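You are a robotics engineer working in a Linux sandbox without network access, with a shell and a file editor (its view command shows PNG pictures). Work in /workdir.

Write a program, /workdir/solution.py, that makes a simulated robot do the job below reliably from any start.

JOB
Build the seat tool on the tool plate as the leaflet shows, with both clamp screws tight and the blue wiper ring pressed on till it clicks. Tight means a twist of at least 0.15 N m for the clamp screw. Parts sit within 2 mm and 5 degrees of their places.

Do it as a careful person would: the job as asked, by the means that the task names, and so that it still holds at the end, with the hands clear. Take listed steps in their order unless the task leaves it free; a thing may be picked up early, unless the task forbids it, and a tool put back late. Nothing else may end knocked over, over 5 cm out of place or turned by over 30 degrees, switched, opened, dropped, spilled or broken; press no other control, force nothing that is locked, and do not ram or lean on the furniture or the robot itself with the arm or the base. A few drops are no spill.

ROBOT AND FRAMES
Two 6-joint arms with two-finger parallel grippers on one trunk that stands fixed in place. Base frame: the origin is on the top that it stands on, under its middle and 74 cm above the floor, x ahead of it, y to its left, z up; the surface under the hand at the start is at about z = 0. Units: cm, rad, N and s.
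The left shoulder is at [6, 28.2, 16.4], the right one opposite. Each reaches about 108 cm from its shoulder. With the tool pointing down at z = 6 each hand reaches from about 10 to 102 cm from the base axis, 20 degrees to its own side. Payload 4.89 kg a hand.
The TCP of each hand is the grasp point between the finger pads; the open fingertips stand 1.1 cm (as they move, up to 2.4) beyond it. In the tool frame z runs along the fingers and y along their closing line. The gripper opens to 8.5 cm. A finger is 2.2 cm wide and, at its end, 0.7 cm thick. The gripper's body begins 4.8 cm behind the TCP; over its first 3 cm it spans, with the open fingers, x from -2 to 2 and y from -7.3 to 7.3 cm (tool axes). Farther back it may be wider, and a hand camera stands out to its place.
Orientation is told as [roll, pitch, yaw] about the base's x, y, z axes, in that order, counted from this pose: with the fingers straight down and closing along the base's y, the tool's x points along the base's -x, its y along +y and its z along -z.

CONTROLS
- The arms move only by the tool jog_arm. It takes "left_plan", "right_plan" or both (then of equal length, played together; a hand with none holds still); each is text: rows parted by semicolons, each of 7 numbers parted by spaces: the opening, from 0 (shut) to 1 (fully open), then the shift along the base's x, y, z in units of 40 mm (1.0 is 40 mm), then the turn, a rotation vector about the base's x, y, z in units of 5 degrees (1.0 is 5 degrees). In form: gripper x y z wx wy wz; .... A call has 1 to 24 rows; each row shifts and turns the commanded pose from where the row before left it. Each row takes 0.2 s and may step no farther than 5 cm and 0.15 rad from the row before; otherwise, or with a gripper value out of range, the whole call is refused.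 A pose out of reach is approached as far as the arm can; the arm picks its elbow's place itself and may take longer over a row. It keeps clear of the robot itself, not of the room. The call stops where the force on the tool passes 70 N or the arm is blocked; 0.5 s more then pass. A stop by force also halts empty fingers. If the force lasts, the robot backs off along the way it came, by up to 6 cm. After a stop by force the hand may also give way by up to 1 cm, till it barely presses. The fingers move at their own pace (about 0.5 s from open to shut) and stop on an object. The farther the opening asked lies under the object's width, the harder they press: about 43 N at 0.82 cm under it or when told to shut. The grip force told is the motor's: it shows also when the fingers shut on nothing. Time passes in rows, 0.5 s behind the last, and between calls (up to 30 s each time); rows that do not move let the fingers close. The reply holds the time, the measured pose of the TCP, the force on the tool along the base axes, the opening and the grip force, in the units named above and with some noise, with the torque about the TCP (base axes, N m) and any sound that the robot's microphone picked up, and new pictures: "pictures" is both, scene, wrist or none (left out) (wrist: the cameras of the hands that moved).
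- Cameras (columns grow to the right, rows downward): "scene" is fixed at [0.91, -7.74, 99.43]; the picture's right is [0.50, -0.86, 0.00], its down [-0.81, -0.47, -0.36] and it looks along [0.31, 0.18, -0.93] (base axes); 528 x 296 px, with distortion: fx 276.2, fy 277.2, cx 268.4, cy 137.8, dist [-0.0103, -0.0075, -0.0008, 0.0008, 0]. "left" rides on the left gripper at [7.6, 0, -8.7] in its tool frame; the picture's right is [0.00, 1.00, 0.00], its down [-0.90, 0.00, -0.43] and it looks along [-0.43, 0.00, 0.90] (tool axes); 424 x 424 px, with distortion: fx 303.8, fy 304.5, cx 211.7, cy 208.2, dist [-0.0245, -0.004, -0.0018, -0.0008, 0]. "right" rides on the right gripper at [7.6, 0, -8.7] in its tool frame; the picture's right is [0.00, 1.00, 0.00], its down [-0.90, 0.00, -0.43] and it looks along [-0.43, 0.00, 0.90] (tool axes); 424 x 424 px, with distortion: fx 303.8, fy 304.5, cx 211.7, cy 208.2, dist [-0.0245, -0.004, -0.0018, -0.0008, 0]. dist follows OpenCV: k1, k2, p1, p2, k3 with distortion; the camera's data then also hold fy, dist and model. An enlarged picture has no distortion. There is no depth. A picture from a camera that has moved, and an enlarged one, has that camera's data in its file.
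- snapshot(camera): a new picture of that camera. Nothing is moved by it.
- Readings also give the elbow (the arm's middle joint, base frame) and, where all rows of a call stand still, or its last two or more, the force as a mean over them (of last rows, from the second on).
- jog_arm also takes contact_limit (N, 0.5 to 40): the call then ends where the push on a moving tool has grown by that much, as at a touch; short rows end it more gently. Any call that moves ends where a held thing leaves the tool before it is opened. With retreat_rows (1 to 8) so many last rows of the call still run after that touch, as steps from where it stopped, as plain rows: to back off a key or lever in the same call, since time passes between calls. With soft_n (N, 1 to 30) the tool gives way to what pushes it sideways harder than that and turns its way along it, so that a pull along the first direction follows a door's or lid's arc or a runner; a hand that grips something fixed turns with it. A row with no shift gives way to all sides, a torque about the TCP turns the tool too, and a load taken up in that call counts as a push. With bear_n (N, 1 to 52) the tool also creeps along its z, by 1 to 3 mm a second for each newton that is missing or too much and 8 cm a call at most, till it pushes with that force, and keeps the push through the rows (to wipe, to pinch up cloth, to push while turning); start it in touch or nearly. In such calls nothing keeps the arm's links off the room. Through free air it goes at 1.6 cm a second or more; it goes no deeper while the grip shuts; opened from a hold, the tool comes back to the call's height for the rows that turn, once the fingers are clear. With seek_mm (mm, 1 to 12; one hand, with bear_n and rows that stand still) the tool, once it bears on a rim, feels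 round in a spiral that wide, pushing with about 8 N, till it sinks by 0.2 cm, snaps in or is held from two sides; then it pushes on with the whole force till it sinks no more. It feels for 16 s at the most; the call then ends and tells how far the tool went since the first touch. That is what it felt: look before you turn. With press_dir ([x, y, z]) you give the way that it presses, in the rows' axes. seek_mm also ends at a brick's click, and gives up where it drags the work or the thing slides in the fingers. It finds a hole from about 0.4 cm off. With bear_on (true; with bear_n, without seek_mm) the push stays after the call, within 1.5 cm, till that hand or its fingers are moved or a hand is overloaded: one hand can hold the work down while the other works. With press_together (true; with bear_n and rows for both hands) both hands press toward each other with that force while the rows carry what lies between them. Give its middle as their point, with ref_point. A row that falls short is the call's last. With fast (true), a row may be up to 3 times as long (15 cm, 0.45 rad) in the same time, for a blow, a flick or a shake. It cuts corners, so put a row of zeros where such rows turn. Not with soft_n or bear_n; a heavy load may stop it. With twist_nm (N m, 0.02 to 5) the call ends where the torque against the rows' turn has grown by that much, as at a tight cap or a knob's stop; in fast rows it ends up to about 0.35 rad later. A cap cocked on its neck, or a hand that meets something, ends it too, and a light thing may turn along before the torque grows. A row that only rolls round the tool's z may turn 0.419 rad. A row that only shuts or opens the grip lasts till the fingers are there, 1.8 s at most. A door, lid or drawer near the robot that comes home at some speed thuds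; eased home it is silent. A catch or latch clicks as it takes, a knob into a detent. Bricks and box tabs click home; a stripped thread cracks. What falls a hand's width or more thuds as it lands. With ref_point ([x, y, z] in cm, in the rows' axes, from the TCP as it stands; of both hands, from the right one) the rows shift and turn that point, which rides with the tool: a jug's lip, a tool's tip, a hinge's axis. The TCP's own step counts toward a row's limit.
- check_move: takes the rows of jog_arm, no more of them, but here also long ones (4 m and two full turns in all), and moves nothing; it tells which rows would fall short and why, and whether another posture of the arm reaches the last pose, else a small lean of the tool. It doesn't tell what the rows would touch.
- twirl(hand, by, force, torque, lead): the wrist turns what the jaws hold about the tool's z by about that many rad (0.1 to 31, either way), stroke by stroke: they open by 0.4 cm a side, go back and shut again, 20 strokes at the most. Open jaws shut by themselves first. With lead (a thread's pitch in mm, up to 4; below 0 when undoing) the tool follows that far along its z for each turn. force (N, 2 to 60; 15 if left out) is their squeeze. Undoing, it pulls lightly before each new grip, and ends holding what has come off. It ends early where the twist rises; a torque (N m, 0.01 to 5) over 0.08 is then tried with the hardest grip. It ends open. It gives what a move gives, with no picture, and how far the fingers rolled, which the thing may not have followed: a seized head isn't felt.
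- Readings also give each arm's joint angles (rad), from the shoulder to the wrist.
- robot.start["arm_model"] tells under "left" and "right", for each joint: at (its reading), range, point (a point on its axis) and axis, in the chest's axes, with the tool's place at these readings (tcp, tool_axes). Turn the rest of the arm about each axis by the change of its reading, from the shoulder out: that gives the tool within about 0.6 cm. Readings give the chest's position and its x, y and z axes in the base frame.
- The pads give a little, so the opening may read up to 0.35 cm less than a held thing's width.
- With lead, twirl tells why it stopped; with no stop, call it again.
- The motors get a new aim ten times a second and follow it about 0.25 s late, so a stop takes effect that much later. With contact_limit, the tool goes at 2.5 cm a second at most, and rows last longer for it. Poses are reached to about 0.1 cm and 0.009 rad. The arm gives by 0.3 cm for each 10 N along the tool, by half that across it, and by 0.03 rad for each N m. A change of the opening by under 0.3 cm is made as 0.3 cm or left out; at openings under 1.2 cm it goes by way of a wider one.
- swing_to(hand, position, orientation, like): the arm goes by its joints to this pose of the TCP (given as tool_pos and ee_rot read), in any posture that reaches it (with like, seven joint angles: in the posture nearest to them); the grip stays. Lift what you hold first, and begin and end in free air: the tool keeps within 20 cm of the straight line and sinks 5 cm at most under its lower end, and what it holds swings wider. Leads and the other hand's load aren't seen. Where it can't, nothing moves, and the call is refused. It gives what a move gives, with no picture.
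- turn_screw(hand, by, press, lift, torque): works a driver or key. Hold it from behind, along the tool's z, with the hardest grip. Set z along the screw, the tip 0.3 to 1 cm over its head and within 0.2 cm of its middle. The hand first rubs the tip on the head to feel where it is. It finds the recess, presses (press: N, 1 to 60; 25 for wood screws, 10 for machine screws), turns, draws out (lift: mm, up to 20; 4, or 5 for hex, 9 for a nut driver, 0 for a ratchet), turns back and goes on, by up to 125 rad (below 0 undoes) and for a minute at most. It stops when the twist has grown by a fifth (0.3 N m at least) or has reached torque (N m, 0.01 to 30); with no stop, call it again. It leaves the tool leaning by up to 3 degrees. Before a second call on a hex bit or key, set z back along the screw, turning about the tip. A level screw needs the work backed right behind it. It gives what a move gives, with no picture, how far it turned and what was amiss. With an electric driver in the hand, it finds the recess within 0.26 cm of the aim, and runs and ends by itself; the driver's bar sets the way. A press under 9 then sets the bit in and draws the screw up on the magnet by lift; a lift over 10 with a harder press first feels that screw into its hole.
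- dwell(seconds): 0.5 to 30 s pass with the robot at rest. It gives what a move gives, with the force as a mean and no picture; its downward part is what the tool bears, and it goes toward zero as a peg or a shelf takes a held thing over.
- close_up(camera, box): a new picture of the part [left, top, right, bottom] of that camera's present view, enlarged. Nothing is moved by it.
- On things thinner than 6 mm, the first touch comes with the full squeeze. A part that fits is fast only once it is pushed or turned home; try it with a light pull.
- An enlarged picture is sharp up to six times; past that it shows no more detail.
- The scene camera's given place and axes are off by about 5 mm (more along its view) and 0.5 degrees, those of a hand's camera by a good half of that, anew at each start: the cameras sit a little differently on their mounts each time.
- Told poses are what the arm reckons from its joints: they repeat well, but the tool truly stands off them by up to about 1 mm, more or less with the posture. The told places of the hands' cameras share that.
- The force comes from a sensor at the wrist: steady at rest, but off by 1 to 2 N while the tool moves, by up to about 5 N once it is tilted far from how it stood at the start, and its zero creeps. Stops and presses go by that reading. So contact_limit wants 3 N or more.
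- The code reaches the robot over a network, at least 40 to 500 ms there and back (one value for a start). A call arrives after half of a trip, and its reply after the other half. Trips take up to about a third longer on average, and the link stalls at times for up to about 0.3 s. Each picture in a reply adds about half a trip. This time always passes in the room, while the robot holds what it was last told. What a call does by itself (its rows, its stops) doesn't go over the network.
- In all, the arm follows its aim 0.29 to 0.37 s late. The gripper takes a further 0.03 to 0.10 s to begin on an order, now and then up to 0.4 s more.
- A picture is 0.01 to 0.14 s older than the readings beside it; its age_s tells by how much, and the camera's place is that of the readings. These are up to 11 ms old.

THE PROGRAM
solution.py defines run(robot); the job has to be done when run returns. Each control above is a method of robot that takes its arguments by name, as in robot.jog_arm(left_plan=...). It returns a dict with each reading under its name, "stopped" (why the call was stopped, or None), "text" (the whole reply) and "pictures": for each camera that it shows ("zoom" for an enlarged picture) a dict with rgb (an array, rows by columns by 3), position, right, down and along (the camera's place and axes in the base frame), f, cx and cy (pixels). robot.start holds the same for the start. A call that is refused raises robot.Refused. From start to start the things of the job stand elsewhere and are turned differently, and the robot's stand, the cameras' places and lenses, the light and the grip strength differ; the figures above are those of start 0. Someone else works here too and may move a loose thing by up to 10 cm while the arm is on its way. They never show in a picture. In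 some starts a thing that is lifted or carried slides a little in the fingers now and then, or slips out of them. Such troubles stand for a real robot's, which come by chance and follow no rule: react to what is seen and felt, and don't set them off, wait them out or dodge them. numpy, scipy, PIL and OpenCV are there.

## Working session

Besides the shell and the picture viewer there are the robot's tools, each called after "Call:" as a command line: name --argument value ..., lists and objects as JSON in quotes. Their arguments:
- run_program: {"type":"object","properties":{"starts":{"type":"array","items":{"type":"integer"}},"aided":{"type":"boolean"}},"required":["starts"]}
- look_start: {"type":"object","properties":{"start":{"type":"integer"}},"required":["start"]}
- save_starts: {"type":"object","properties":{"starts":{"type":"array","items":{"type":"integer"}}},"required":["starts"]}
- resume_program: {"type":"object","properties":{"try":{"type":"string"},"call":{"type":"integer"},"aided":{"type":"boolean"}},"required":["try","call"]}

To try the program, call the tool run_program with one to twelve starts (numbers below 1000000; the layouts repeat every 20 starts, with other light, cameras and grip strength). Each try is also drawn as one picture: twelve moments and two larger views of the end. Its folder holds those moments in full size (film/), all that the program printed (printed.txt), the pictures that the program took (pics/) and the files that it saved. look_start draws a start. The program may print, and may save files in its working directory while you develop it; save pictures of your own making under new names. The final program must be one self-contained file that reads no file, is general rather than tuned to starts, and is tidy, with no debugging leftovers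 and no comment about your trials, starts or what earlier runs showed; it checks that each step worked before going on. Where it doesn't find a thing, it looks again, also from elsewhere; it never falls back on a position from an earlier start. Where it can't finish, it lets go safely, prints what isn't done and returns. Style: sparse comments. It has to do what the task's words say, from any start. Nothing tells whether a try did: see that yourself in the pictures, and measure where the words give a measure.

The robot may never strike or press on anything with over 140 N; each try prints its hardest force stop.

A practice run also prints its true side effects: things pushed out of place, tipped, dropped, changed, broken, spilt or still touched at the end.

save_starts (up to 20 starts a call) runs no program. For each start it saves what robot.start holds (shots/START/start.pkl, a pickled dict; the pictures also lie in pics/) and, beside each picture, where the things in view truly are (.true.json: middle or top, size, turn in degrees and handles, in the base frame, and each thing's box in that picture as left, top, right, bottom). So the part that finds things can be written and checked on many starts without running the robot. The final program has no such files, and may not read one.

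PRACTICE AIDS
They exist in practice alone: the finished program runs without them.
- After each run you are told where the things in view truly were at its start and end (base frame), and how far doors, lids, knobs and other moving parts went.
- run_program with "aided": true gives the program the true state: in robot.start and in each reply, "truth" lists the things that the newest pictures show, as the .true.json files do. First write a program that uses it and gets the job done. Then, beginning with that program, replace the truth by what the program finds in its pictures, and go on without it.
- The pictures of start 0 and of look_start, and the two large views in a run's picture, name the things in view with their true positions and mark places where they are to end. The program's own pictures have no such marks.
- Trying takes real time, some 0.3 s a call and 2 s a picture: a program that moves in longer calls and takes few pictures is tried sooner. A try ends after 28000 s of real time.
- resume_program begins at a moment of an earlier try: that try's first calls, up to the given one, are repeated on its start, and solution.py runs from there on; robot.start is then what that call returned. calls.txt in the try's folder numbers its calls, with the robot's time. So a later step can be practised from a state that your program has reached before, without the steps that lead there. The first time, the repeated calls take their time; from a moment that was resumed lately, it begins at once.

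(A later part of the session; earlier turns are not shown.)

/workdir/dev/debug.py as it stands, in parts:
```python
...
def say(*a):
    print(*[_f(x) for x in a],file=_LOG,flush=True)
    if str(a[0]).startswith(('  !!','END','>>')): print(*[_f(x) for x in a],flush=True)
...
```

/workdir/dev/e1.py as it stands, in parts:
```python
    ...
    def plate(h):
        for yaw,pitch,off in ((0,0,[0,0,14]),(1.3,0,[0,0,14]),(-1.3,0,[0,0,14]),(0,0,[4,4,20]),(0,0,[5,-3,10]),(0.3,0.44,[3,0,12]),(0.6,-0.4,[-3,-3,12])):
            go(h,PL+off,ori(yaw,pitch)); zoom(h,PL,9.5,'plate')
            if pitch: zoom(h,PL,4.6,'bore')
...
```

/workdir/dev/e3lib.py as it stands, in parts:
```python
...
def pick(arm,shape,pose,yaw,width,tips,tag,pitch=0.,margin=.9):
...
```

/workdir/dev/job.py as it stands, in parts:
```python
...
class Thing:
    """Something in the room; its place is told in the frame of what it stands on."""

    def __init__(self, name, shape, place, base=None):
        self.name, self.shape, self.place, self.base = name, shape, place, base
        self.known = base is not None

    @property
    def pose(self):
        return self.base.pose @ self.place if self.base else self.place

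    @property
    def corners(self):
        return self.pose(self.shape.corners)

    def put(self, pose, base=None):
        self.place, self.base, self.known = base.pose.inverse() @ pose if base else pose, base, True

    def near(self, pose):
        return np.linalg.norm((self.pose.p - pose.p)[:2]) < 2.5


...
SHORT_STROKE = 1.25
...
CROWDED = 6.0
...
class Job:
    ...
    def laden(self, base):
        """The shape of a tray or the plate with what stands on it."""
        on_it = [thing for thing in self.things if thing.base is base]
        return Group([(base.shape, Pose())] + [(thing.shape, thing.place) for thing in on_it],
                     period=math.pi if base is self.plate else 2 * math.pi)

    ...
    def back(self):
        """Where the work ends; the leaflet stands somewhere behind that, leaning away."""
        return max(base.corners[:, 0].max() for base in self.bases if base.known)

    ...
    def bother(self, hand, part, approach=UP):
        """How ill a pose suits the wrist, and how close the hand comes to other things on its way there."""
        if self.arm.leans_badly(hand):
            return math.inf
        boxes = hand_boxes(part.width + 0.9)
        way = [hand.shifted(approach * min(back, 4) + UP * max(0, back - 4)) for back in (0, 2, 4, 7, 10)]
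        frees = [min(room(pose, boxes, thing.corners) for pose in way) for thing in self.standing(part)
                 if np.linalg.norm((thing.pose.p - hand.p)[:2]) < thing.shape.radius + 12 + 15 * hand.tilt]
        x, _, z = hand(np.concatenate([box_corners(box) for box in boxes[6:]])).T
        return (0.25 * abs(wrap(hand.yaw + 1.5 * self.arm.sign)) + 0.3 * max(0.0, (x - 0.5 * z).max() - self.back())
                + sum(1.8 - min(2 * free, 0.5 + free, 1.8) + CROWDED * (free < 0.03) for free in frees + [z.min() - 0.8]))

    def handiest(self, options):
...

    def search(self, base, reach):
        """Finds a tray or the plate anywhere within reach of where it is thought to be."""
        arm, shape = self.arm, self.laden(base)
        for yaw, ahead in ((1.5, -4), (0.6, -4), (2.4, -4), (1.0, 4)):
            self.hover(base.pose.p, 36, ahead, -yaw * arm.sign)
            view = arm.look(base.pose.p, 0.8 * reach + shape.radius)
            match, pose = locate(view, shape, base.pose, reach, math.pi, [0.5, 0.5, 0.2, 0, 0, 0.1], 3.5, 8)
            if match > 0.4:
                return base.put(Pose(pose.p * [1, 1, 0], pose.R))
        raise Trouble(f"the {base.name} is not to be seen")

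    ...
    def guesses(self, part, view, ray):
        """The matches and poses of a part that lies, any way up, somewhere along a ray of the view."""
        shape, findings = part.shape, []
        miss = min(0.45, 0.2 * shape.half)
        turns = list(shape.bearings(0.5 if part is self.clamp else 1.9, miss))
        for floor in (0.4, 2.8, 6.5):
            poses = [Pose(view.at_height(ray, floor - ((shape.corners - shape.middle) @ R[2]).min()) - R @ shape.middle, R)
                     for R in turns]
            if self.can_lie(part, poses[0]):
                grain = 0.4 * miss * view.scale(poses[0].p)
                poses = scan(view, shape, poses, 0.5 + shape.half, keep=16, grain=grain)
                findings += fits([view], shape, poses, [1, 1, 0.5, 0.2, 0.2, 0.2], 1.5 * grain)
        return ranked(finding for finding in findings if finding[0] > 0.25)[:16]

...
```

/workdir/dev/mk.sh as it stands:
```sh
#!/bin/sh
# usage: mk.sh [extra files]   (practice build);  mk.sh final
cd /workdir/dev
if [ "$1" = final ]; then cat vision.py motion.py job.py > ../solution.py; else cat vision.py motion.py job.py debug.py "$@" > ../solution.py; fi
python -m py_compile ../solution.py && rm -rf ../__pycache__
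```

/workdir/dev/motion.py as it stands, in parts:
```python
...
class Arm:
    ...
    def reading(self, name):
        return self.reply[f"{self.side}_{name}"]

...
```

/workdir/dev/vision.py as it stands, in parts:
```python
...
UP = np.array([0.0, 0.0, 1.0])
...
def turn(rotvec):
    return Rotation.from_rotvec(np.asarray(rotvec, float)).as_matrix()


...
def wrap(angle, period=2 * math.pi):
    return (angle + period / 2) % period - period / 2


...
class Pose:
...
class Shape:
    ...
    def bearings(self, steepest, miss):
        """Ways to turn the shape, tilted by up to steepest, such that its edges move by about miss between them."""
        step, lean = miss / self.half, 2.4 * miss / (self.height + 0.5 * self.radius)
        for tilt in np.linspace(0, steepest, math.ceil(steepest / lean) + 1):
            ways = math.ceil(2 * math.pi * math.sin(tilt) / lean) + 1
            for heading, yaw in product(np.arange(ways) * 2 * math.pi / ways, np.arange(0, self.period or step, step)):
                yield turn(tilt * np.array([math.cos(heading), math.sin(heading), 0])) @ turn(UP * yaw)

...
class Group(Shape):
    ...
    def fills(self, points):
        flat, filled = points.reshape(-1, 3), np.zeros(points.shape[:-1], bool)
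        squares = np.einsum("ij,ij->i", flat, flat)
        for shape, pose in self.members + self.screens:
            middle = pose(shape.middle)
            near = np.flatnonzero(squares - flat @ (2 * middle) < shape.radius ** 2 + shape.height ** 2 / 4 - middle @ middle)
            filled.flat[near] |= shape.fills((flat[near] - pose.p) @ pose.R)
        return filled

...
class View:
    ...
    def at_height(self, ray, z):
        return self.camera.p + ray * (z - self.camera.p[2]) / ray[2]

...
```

```bash
cd /workdir; cat > dev/f2.py <<'E'
# fault injection: the belief about a tray or the plate is shifted, as if it had been moved after the last look
_r2=[None]; _left=[5]
def _shift(name,pick,prob):
    g=getattr(Job,name)
    def f(self,*a,**k):
        r=g(self,*a,**k)
        if _r2[0] is None: _r2[0]=np.random.default_rng(int(abs(self.plate.pose.p[0]*1e4)))
        rng=_r2[0]; base=pick(self,*a)
        if base is not None and _left[0] and rng.random()<prob:
            _left[0]-=1
            d=np.array([rng.uniform(3,9.5)*(1 if base.pose.p[0]<29 else -1),rng.uniform(-2,2),0])
            base.place=Pose(base.place.p+d,turn(UP*rng.uniform(-.35,.35))@base.place.R); say('>> moved #%d'%_SPY[0].n,base.name,d,'after',name)
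        return r
    setattr(Job,name,f)
_shift('find',lambda s,p:p.base,.15)
_shift('take',lambda s,p:s.plate,.12)
_shift('install',lambda s,p:p.tray,.12)
_shift('check_plate',lambda s,*a:s.plate,.08)
_shift('turn_screw',lambda s,*a:s.plate,.05)
E
dev/mk.sh f2.py
```

```text
(no output)
```

Call:
run_program --starts '[2,12,13,14]' --aided true

```text
start 2: the program ran to its end; ended at 754 s after 524 calls; force stops 0; side effects: none; picture: runs/033_start2/film.png
truly, at the start (base frame, cm): tool plate middle [29.6, -3.7, 1.4], turned -10.0 degrees; bronze guide bush middle [33.5, 10.9, 3.0], turned -88.0 degrees; oval clamp middle [26.3, 18.7, 1.8], turned -88.0 degrees; seat mandrel middle [33.3, -21.9, 4.4], turned -90.0 degrees; pilot pin middle [33.3, -29.9, 3.6], turned -90.0 degrees; brass setting ring middle [26.5, -29.9, 1.6], turned -90.0 degrees; clamp screw middle [28.7, 10.8, 2.0], turned -88.0 degrees; clamp screw middle [25.1, 10.7, 2.0], turned -88.0 degrees; blue wiper ring middle [26.5, -21.9, 1.0], turned -90.0 degrees; seat tool leaflet middle [58.6, -4.1, 13.3], turned -78.0 degrees; yellow hex key middle [33.6, 20.5, 6.2], turned -88.0 degrees; bush tray middle [29.8, 16.0, 2.4], turned -88.0 degrees
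truly, at the end (base frame, cm): tool plate middle [29.6, -3.7, 1.4], turned -10.0 degrees; bronze guide bush middle [29.7, -3.7, 3.3], turned -45.0 degrees; oval clamp middle [29.6, -3.8, 3.8], turned -11.0 degrees; seat mandrel middle [29.7, -3.7, 4.5], turned -95.0 degrees; pilot pin middle [29.6, -3.7, 9.5], turned -95.0 degrees; brass setting ring middle [29.6, -3.7, 8.0], turned -94.0 degrees; clamp screw middle [33.5, -4.4, 3.6], turned 34.0 degrees; clamp screw middle [25.8, -3.0, 3.6], turned -42.0 degrees; blue wiper ring middle [29.7, -3.7, 5.7], turned -106.0 degrees; yellow hex key middle [33.7, 20.5, 6.2], turned -88.0 degrees; bush tray middle [29.8, 16.0, 2.4], turned -88.0 degrees; mandrel tray middle [29.9, -25.9, 1.0], turned -90.0 degrees; seat tool leaflet middle [58.6, -4.1, 13.3], turned -78.0 degrees
>> moved #228 tool plate [-5.66 -1.32  0.  ] after check_plate
  !! #229 measure_screws the first clamp screw is not to be seen in its hole
>> moved #262 tool plate [-4.18  0.59  0.  ] after check_plate
  !! #263 measure_screws the first clamp screw is not to be seen in its hole
The seat tool is built.
END #524 t754 cpu 46

start 12: the program ran to its end; ended at 800 s after 580 calls; force stops 0; side effects: none; picture: runs/033_start12/film.png
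truly, at the start (base frame, cm): tool plate middle [27.8, -6.1, 1.4], turned 77.0 degrees; bronze guide bush middle [33.5, 11.5, 3.0], turned -86.0 degrees; oval clamp middle [25.9, 18.9, 1.8], turned -86.0 degrees; seat mandrel middle [34.1, -22.3, 4.4], turned -90.0 degrees; pilot pin middle [34.1, -30.3, 3.6], turned -90.0 degrees; brass setting ring middle [27.3, -30.2, 1.6], turned -90.0 degrees; blue wiper ring middle [27.3, -22.2, 1.0], turned -90.0 degrees; seat tool leaflet middle [54.2, -3.1, 13.3], turned -80.0 degrees; yellow hex key middle [33.2, 21.1, 6.2], turned -86.0 degrees; bush tray middle [29.5, 16.4, 2.4], turned -86.0 degrees
truly, at the end (base frame, cm): tool plate middle [27.9, -6.1, 1.4], turned 77.0 degrees; oval clamp middle [27.9, -6.1, 3.8], turned -105.0 degrees; seat mandrel middle [27.9, -6.1, 4.5], turned -87.0 degrees; pilot pin middle [27.9, -6.1, 9.5], turned -87.0 degrees; brass setting ring middle [27.9, -6.1, 8.0], turned -92.0 degrees; clamp screw middle [27.0, -9.9, 3.6], turned -140.0 degrees; blue wiper ring middle [27.9, -6.1, 5.7], turned 136.0 degrees; seat tool leaflet middle [54.2, -3.1, 13.3], turned -80.0 degrees; mandrel tray middle [30.7, -26.2, 1.0], turned -90.0 degrees; yellow hex key middle [33.2, 21.1, 6.2], turned -86.0 degrees; bush tray middle [29.5, 16.4, 2.4], turned -86.0 degrees
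>> moved #61 bush tray [-8.06 -1.69  0.  ] after install
>> moved #111 tool plate [5.03 1.36 0.  ] after take
>> moved #351 mandrel tray [-6.07  1.17  0.  ] after find
  !! #355 take the wiper ring is no longer where it was
>> moved #376 tool plate [ 9.2  -0.56  0.  ] after take
>> moved #388 tool plate [7.62 0.26 0.  ] after check_plate
  !! #424 install the wiper ring is not at its seat
The seat tool is built.
END #580 t800 cpu 63

start 13: the program ran to its end; ended at 900 s after 496 calls; force stops 0; side effects: none; picture: runs/033_start13/film.png
truly, at the start (base frame, cm): tool plate middle [31.2, -4.0, 1.4], turned 164.0 degrees; bronze guide bush middle [33.4, 14.8, 3.0], turned -104.0 degrees; oval clamp middle [28.5, 24.3, 1.8], turned -104.0 degrees; seat mandrel middle [33.4, -19.0, 4.4], turned -90.0 degrees; pilot pin middle [33.4, -27.0, 3.6], turned -90.0 degrees; brass setting ring middle [26.6, -27.0, 1.6], turned -90.0 degrees; blue wiper ring middle [26.6, -19.0, 1.0], turned -90.0 degrees; seat tool leaflet middle [58.8, 6.8, 13.3], turned -99.0 degrees; yellow hex key middle [36.0, 24.1, 6.2], turned -104.0 degrees; bush tray middle [31.1, 20.7, 2.4], turned -104.0 degrees; mandrel tray middle [30.0, -23.0, 1.0], turned -90.0 degrees
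truly, at the end (base frame, cm): tool plate middle [31.2, -4.1, 1.4], turned 164.0 degrees; oval clamp middle [31.1, -4.1, 3.8], turned -17.0 degrees; seat mandrel middle [31.2, -4.1, 4.5], turned -88.0 degrees; pilot pin middle [31.2, -4.1, 9.5], turned -88.0 degrees; brass setting ring middle [31.1, -4.1, 8.0], turned -88.0 degrees; clamp screw middle [34.9, -5.2, 3.6], turned -80.0 degrees; clamp screw middle [27.4, -3.1, 3.6], turned 107.0 degrees; blue wiper ring middle [31.2, -4.1, 5.7], turned -109.0 degrees; mandrel tray middle [30.0, -23.0, 1.0], turned -90.0 degrees; yellow hex key middle [36.0, 24.1, 6.2], turned -104.0 degrees; seat tool leaflet middle [58.8, 6.8, 13.3], turned -99.0 degrees; bush tray middle [31.1, 20.7, 2.4], turned -104.0 degrees
>> moved #32 bush tray [-5.81 -1.96  0.  ] after find
  !! #36 take the guide bush is no longer where it was
>> moved #174 tool plate [-9.22  0.3   0.  ] after check_plate
  !! #175 measure_screws the first clamp screw is not to be seen in its hole
  !! #242 turn_screw the fingers have missed the second clamp screw
>> moved #432 mandrel tray [-4.53  1.58  0.  ] after install
>> moved #495 mandrel tray [-7.71 -0.07  0.  ] after install
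The seat tool is built.
END #496 t899 cpu 51

start 14: the program ran to its end; ended at 845 s after 442 calls; force stops 0; side effects: none; picture: runs/033_start14/film.png
truly, at the start (base frame, cm): tool plate middle [33.9, -10.5, 1.4], turned 177.0 degrees; bronze guide bush middle [33.6, 5.8, 3.0], turned -90.0 degrees; oval clamp middle [26.6, 13.8, 1.8], turned -90.0 degrees; seat mandrel middle [33.4, -26.5, 4.4], turned -80.0 degrees; pilot pin middle [34.7, -34.3, 3.6], turned -80.0 degrees; brass setting ring middle [28.0, -35.5, 1.6], turned -80.0 degrees; blue wiper ring middle [26.7, -27.6, 1.0], turned -80.0 degrees; seat tool leaflet middle [56.7, -4.2, 13.3], turned -92.0 degrees; yellow hex key middle [34.0, 15.4, 6.2], turned -90.0 degrees; mandrel tray middle [30.7, -31.0, 1.0], turned -80.0 degrees; bush tray middle [30.0, 11.0, 2.4], turned -90.0 degrees
truly, at the end (base frame, cm): tool plate middle [33.9, -10.5, 1.4], turned 177.0 degrees; bronze guide bush middle [33.9, -10.5, 3.3], turned -53.0 degrees; oval clamp middle [33.8, -10.5, 3.8], turned 158.0 degrees; seat mandrel middle [33.4, -26.5, 4.4], turned -80.0 degrees; pilot pin middle [34.7, -34.3, 3.6], turned -80.0 degrees; brass setting ring middle [28.0, -35.5, 1.6], turned -80.0 degrees; clamp screw middle [37.5, -9.7, 4.1], turned -39.0 degrees; blue wiper ring middle [26.7, -27.6, 1.0], turned -80.0 degrees; seat tool leaflet middle [56.7, -4.2, 13.3], turned -92.0 degrees; yellow hex key middle [34.0, 15.4, 6.2], turned -90.0 degrees; bush tray middle [30.0, 11.0, 2.4], turned -90.0 degrees; mandrel tray middle [30.7, -31.0, 1.0], turned -80.0 degrees
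>> moved #111 tool plate [-4.41  0.33  0.  ] after check_plate
  !! #125 insert the first clamp screw does not go into its seat
>> moved #138 tool plate [-8.65 -1.15  0.  ] after check_plate
  !! #151 insert the first clamp screw does not go into its seat
  !! #175 insert the first clamp screw does not go into its seat
  !! #239 install the first clamp screw is not at its seat
>> moved #248 tool plate [-5.36  1.06  0.  ] after check_plate
  !! #281 take something is in the way of the first clamp screw
>> moved #294 tool plate [-6.71 -1.    0.  ] after check_plate
  !! #315 take something is in the way of the first clamp screw
  !! #336 take something is in the way of the first clamp screw
  !! #357 take something is in the way of the first clamp screw
  !! #378 take something is in the way of the first clamp screw
  !! #399 take something is in the way of the first clamp screw
  !! #420 take something is in the way of the first clamp screw
  !! #441 take something is in the way of the first clamp screw
Trouble: something is in the way of the first clamp screw
Not done: fitting the first clamp screw, fitting the second clamp screw, tightening the clamp screws, fitting the wiper ring, fitting the seat mandrel, fitting the pilot pin, fitting the setting ring
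END #442 t844 cpu 92
```

```bash
cd /workdir; sed -n '/>> moved #174/,/take_over left/p' runs/033_start13/log.txt | cut -c1-210 | grep -v "T#" | head -60
```

```text
>> moved #174 tool plate [-9.22  0.3   0.  ] after check_plate
    ov51 measure_screws m 0.13 [25.75 -3.60 2.73 y1.6 t0.0] true-est [ 1.65  0.7  -0.03] tilt 0
  !! #175 measure_screws the first clamp screw is not to be seen in its hole
#176 t294 tighten None
    ov52 check_plate m 0.08 [21.07 -2.93 -0.02 y2.2 t0.0] 
    ov53 search m 0.68 [31.09 -4.07 0.01 y-16.5 t0.0] 
    ov54 check_plate m 0.64 [31.09 -4.02 -0.00 y-16.4 t0.0] 
    ov55 measure_screws m 0.75 [34.80 -5.11 2.75 y-16.4 t0.0] true-est [ 0.1   0.01 -0.05] tilt 0
    ov56 measure_screws m 0.77 [27.37 -2.92 2.78 y-16.4 t0.0] true-est [ 0.03  0.02 -0.08] tilt 0
    measure_screws -> [2.75 2.78]
#189 t312 turn_screw first clamp screw 29.06 5.40 0.41
    turn_screw -> inf
#217 t392 turn_screw second clamp screw 30.44 5.40 0.41
  !! #242 turn_screw the fingers have missed the second clamp screw
#243 t470 tighten None
    ov57 check_plate m 0.54 [31.11 -4.16 -0.00 y-15.8 t0.0] 
    ov58 measure_screws m 0.66 [34.83 -5.21 2.16 y-15.8 t0.0] true-est [ 0.07  0.01 -0.06] tilt 0
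    ov59 measure_screws m 0.73 [27.36 -3.12 2.14 y-15.8 t0.0] true-est [ 0.04  0.02 -0.04] tilt 0
    measure_screws -> [2.16 2.14]
    ov60 check_plate m 0.59 [31.09 -4.13 -0.00 y-15.8 t0.0] 
    ov61 measure_screws m 0.68 [34.81 -5.19 2.14 y-15.8 t0.0] true-est [ 0.09 -0.01 -0.04] tilt 0
    ov62 measure_screws m 0.74 [27.34 -3.09 2.14 y-15.8 t0.0] true-est [ 0.06 -0.01 -0.04] tilt 0
    measure_screws -> [2.14 2.14]
#254 t483 turn_screw second clamp screw 10.00 1.25 0.10
      #267 t514 twist_nm=0.22 [27.35, -3.08, 7.05] F [0.5, 0.1, 0.2] Mz 0.01 gap 1.15 30.5 stopped in row 14 (right hand): the torque grew by the amount asked 
    turn_screw -> 2
#269 t517 turn_screw first clamp screw 10.00 1.25 0.10
      #281 t544 twist_nm=0.22 [34.84, -5.16, 7.09] F [-0.2, 0.3, 0.1] Mz -0.03 gap 1.15 30.7 stopped in row 14 (right hand): the torque grew by the amount asked 
    turn_screw -> 2
#283 t547 turn_screw second clamp screw 10.00 1.25 0.10
      #298 t571 twist_nm=0.22 [27.35, -3.11, 7.07] F [-0.3, 0.2, 0.2] Mz 0.06 gap 1.15 30.8 stopped in row 5 (right hand): the torque grew by the amount asked 
    turn_screw -> 1
#300 t574 turn_screw first clamp screw 10.00 1.25 0.10
      #316 t600 twist_nm=0.22 [34.86, -5.19, 7.06] F [-0.4, 0.4, 0.4] Mz -0.11 gap 1.15 30.6 stopped in row 5 (right hand): the torque grew by the amount asked 
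    turn_screw -> 1
    ov63 check_plate m 0.60 [31.09 -4.15 -0.00 y-15.8 t0.0] 
    ov64 measure_screws m 0.67 [34.81 -5.20 2.10 y-15.8 t0.0] true-est [ 0.09 -0.   -0.  ] tilt 0
    ov65 measure_screws m 0.79 [27.34 -3.10 2.14 y-15.8 t0.0] true-est [ 0.06  0.   -0.04] tilt 0
    measure_screws -> [2.1  2.14]
#323 t606 take_over left
```

```bash
cd /workdir; python - <<'E'
p='dev/job.py'; s=open(p).read()
def rep(a,b,n=1):
    global s
    assert s.count(a)==n,(a,s.count(a)); s=s.replace(a,b)
rep('''        """Finds a tray or the plate anywhere within reach of where it is thought to be."""
        arm, shape = self.arm, self.laden(base)
        for yaw, ahead in ((1.5, -4), (0.6, -4), (2.4, -4), (1.0, 4)):
''','''        """Finds a tray or the plate near where it is thought to be, or else farther off."""
        arm, shape = self.arm, self.laden(base)
        for yaw, ahead, reach in ((1.5, -4, near), (0.6, -4, near), (2.4, -4, 1.5 * near), (1.0, 4, 1.5 * near)):
''')
rep("def search(self, base, reach):","def search(self, base, near):")
open(p,'w').write(s)
E
dev/mk.sh final; awk 'length>120{print FILENAME":"FNR": "length}' dev/vision.py dev/motion.py dev/job.py; python -m pyflakes solution.py 2>&1 | head; python - <<'E'
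import re,ast
s=open('/workdir/solution.py').read(); t=ast.parse(s)
names=[n.name for n in ast.walk(t) if isinstance(n,(ast.FunctionDef,ast.ClassDef))]+[x.id for n in t.body if isinstance(n,ast.Assign) for x in ast.walk(n.targets[0]) if isinstance(x,ast.Name)]
print([n for n in names if len(re.findall(r'\b'+n+r'\b',s))<2 and not n.startswith('__')]); print(len(re.findall(r'\.force\b',s)))
E
for f in vision job; do awk 'length>120{print FILENAME":"FNR": "$0}' dev/$f.py; done
```

```text
dev/vision.py:252: 126
dev/job.py:92: 125
dev/job.py:182: 122
dev/job.py:307: 121
dev/job.py:345: 123
dev/job.py:615: 122
python3.13: No module named pyflakes
[]
0
dev/vision.py:252:             near = np.flatnonzero(squares - flat @ (2 * middle) < shape.radius ** 2 + shape.height ** 2 / 4 - middle @ middle)
dev/job.py:92:         self.screws = [Part(f"{nth} clamp screw", SCREW, dark, (5.2, y, 0.5), (1.25, 2.22, 2.4), (x, 0, 2.77), 1.55, 6, 0.56)
dev/job.py:182:                 + sum(1.8 - min(2 * free, 0.5 + free, 1.8) + CROWDED * (free < 0.03) for free in frees + [z.min() - 0.8]))
dev/job.py:307:         for aside, yaw in (((0, 0), 1.5), ((0, 0), 0.2), ((-8, 8), 2.4), ((-8, -8), 1.5), ((8, -8), 1.5), ((8, 8), 1.5)):
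dev/job.py:345:             poses = [Pose(view.at_height(ray, floor - ((shape.corners - shape.middle) @ R[2]).min()) - R @ shape.middle, R)
dev/job.py:615:         strokes = [(s, slide * (2.7 - s / 2)) for s in (span, 0.75 * span) for slide in (0, 1, -1) if span > SHORT_STROKE]
```

```bash
cd /workdir; python - <<'E'
def rep(a,b,n=1):
    global s
    assert s.count(a)==n,(a,s.count(a)); s=s.replace(a,b)
p='dev/vision.py'; s=open(p).read()
rep('''            middle = pose(shape.middle)
            near = np.flatnonzero(squares - flat @ (2 * middle) < shape.radius ** 2 + shape.height ** 2 / 4 - middle @ middle)
''','''            middle, bound = pose(shape.middle), math.hypot(shape.radius, shape.height / 2)
            near = np.flatnonzero(squares - flat @ (2 * middle) < bound ** 2 - middle @ middle)
''')
open(p,'w').write(s)
p='dev/motion.py'; s=open(p).read()
rep('''    @property
    def force(self):
        return np.array(self.reading("wrist_force"))

''','')
open(p,'w').write(s)
p='dev/job.py'; s=open(p).read()
rep('''(1.25, 2.22, 2.4), (x, 0, 2.77), 1.55, 6, 0.56)
''','''(1.25, 2.22, 2.4),
                            (x, 0, 2.77), 1.55, 6, 0.56)
''')
rep('''        return (0.25 * abs(wrap(hand.yaw + 1.5 * self.arm.sign)) + 0.3 * max(0.0, (x - 0.5 * z).max() - self.back())
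                + sum(1.8 - min(2 * free, 0.5 + free, 1.8) + CROWDED * (free < 0.03) for free in frees + [z.min() - 0.8]))
''','''        frees.append(z.min() - 0.8)
        return (0.25 * abs(wrap(hand.yaw + 1.5 * self.arm.sign)) + 0.3 * max(0.0, (x - 0.5 * z).max() - self.back())
                + sum(1.8 - min(2 * free, 0.5 + free, 1.8) + CROWDED * (free < 0.03) for free in frees))
''')
rep('''        for aside, yaw in (((0, 0), 1.5), ((0, 0), 0.2), ((-8, 8), 2.4), ((-8, -8), 1.5), ((8, -8), 1.5), ((8, 8), 1.5)):
''','''        for *aside, yaw in ((0, 0, 1.5), (0, 0, 0.2), (-8, 8, 2.4), (-8, -8, 1.5), (8, -8, 1.5), (8, 8, 1.5)):
''')
rep('''        turns = list(shape.bearings(0.5 if part is self.clamp else 1.9, miss))
        for floor in (0.4, 2.8, 6.5):
            poses = [Pose(view.at_height(ray, floor - ((shape.corners - shape.middle) @ R[2]).min()) - R @ shape.middle, R)
                     for R in turns]
''','''        turns = [(R, ((shape.middle - shape.corners) @ R[2]).max())
                 for R in shape.bearings(0.5 if part is self.clamp else 1.9, miss)]
        for floor in (0.4, 2.8, 6.5):
            poses = [Pose(view.at_height(ray, floor + raised) - R @ shape.middle, R) for R, raised in turns]
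''')
rep('''        strokes = [(s, slide * (2.7 - s / 2)) for s in (span, 0.75 * span) for slide in (0, 1, -1) if span > SHORT_STROKE]
''','''        spans = (span, 0.75 * span) if span > SHORT_STROKE else ()
        strokes = [(span, slide * (2.7 - span / 2)) for span, slide in product(spans, (0, 1, -1))]
''')
open(p,'w').write(s)
E
dev/mk.sh final; awk 'length>120' solution.py; sed -n 1,125p dev/job.py
```

```text
# ---------------------------------------------------------------- things

class Thing:
    """Something in the room; its place is told in the frame of what it stands on."""

    def __init__(self, name, shape, place, base=None):
        self.name, self.shape, self.place, self.base = name, shape, place, base
        self.known = base is not None

    @property
    def pose(self):
        return self.base.pose @ self.place if self.base else self.place

    @property
    def corners(self):
        return self.pose(self.shape.corners)

    def put(self, pose, base=None):
        self.place, self.base, self.known = base.pose.inverse() @ pose if base else pose, base, True

    def near(self, pose):
        return np.linalg.norm((self.pose.p - pose.p)[:2]) < 2.5


class Hold(NamedTuple):
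    """A part's width between the fingers, and the fingertips' height over its foot when they point
    along it and across it. A hold by its wall lies aside of its middle."""
    width: float
    tips: float
    waist: float
    aside: float = 0.0


SPARE_HOLDS = {CLAMP: [Hold(1.16, 0.25, 0.25, 2.27)], SCREW: [Hold(1.25, 2.22, 1.5)],
               MANDREL: [Hold(2.75, 5.9, 3.9)], PIN: [Hold(1.38, 2.0, 2.0)]}


class Part(Thing):
    """Its foot ends at seat on the plate, and may first meet something at mouth over that.
    A match over sure tells it from an empty place."""

    def __init__(self, name, shape, tray, home, hold, seat, mouth, push, sure=0.5):
        super().__init__(name, shape, Pose(home), tray)
        self.tray, self.home, self.seat = tray, self.place, Pose(seat)
        self.hold = Hold(*hold)
        self.holds = [self.hold] + SPARE_HOLDS.get(shape, [])
        self.mouth, self.push, self.sure = mouth, push, sure
        self.soft, self.flat = shape is WIPER, shape.height < shape.radius
        self.best_match, self.tried = 0.0, []

    @property
    def width(self):
        return self.hold.width

    def approach(self, hand):
        """The side from which the fingers slide over the part."""
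        axis, across = self.pose.axis if self.pose.tilt < CROSSWISE else UP, hand.R[:, 1]
        return unit(axis - across * (axis @ across))

    def held_well(self, grip):
        """Whether the part can be brought to its seat as it is held."""
        return self.hold == self.holds[0] and grip.tilt < (ASKEW if self.flat else CROSSWISE)

    def held_at(self, gap, force):
        return force > 0.5 if self.soft else force > 10 and gap > 0.4 * self.width

    def held_shape(self, gap):
        return Stretched(self.shape, [1, gap / (2 * self.shape.radius), 1]) if self.soft else self.shape


LEAD = 0.125 / (2 * math.pi)
SCREWED_DOWN = 2.14
TWIST = 0.22
SHORT_STROKE = 1.25
SQUASHED = 3.15
CROSSWISE = 1.0
ASKEW = 0.15
CROWDED = 6.0
LOOSE = [1, 1, 1, 0.3, 0.3, 0.3]


class Job:
    def __init__(self, robot):
        self.left, self.right = Arm(robot, "left"), Arm(robot, "right")
        self.arm, self.troubles = self.right, (Trouble, robot.Refused)
        self.plate = Thing("tool plate", PLATE, Pose([26, 0, 0]))
        dark, light = Thing("bush tray", TRAY, Pose([26, 21, 0])), Thing("mandrel tray", TRAY, Pose([26, -21, 0]))
        self.bush = Part("guide bush", BUSH, dark, (5.2, 3.6, 0.5), (4.0, 2.7, 3.7), (0, 0, 0.8), 2.0, 12)
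        self.clamp = Part("oval clamp", CLAMP, dark, (-2.8, -3.4, 1.3), (5.7, 0.05, 0.9), (0, 0, 3.3), 2.5, 12)
        self.screws = [Part(f"{nth} clamp screw", SCREW, dark, (5.2, y, 0.5), (1.25, 2.22, 2.4),
                            (x, 0, 2.77), 1.55, 6, 0.56)
                       for nth, x, y in (("first", SCREW_X, -1.2), ("second", -SCREW_X, -4.8))]
        self.wiper = Part("wiper ring", WIPER, light, (-4, -3.4, 0.5), (4.28, 0.1, 0.5), (0, 0, 5.18), 0.62, 4, 0.64)
        self.mandrel = Part("seat mandrel", MANDREL, light, (-4, 3.4, 0.5), (3.52, 5.9, 6.6), (0, 0, 0.6), 5.6, 12)
        self.pin = Part("pilot pin", PIN, light, (4, 3.4, 0.5), (0.7, 3.9, 4.75), (0, 0, 6.4), 2.0, 6)
        self.ring = Part("setting ring", RING, light, (4, -3.4, 1.2), (3.32, 0.15, 0.4), (0, 0, 7.58), 5.05, 8, 0.68)
        holders = [(dark, -4.4, 4.0, 0.45, 0.8, 4.2), (dark, 5.2, -1.2, 0.53, 0.8, 1.63),
                   (dark, 5.2, -4.8, 0.53, 0.8, 1.63), (dark, -2.8, -3.4, 0, 1.78, 1.5),
                   (light, -4, 3.4, 1.53, 1.8, 1.4), (light, 4, 3.4, 0.84, 1.1, 1.4),
                   (light, 4, -3.4, 0, 1.13, 1.1), (light, -4, -3.4, 0, 1.34, 1.0)]
        self.bases = [self.plate, dark, light]
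        self.things = [*self.bases, self.bush, self.clamp, *self.screws, self.wiper, self.mandrel,
                       self.pin, self.ring, Thing("hex key", KEY, Pose([-4.4, 4.0, 0.5]), dark)]
        self.things += [Thing("holder", sleeve(*size), Pose([x, y, 0.5]), tray) for tray, x, y, *size in holders]
        self.steps = [(self.take_over, self.right),
                      *[(self.install, part) for part in (self.bush, self.clamp, *self.screws)],
                      (self.tighten, None), (self.take_over, self.left),
                      *[(self.install, part) for part in (self.wiper, self.mandrel, self.pin, self.ring)]]

    def standing(self, but=None):
        return [thing for thing in self.things if thing.known and (thing.base or thing).known and thing is not but]

    def laden(self, base):
        """The shape of a tray or the plate with what stands on it."""
        on_it = [thing for thing in self.things if thing.base is base]
        return Group([(base.shape, Pose())] + [(thing.shape, thing.place) for thing in on_it],
                     period=math.pi if base is self.plate else 2 * math.pi)

    def among(self, part, pose):
        """The shape of a part at pose, as far as its neighbours leave it in sight."""
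        near = [thing for thing in self.standing(part)
                if np.linalg.norm((thing.pose.p - pose.p)[:2]) < thing.shape.radius + part.shape.radius + 4]
        return Group([(part.shape, Pose())], [(thing.shape, pose.inverse() @ thing.pose) for thing in near],
```

```bash
cd /workdir; cp solution.py dev/final_a.py
```

```text
(no output)
```

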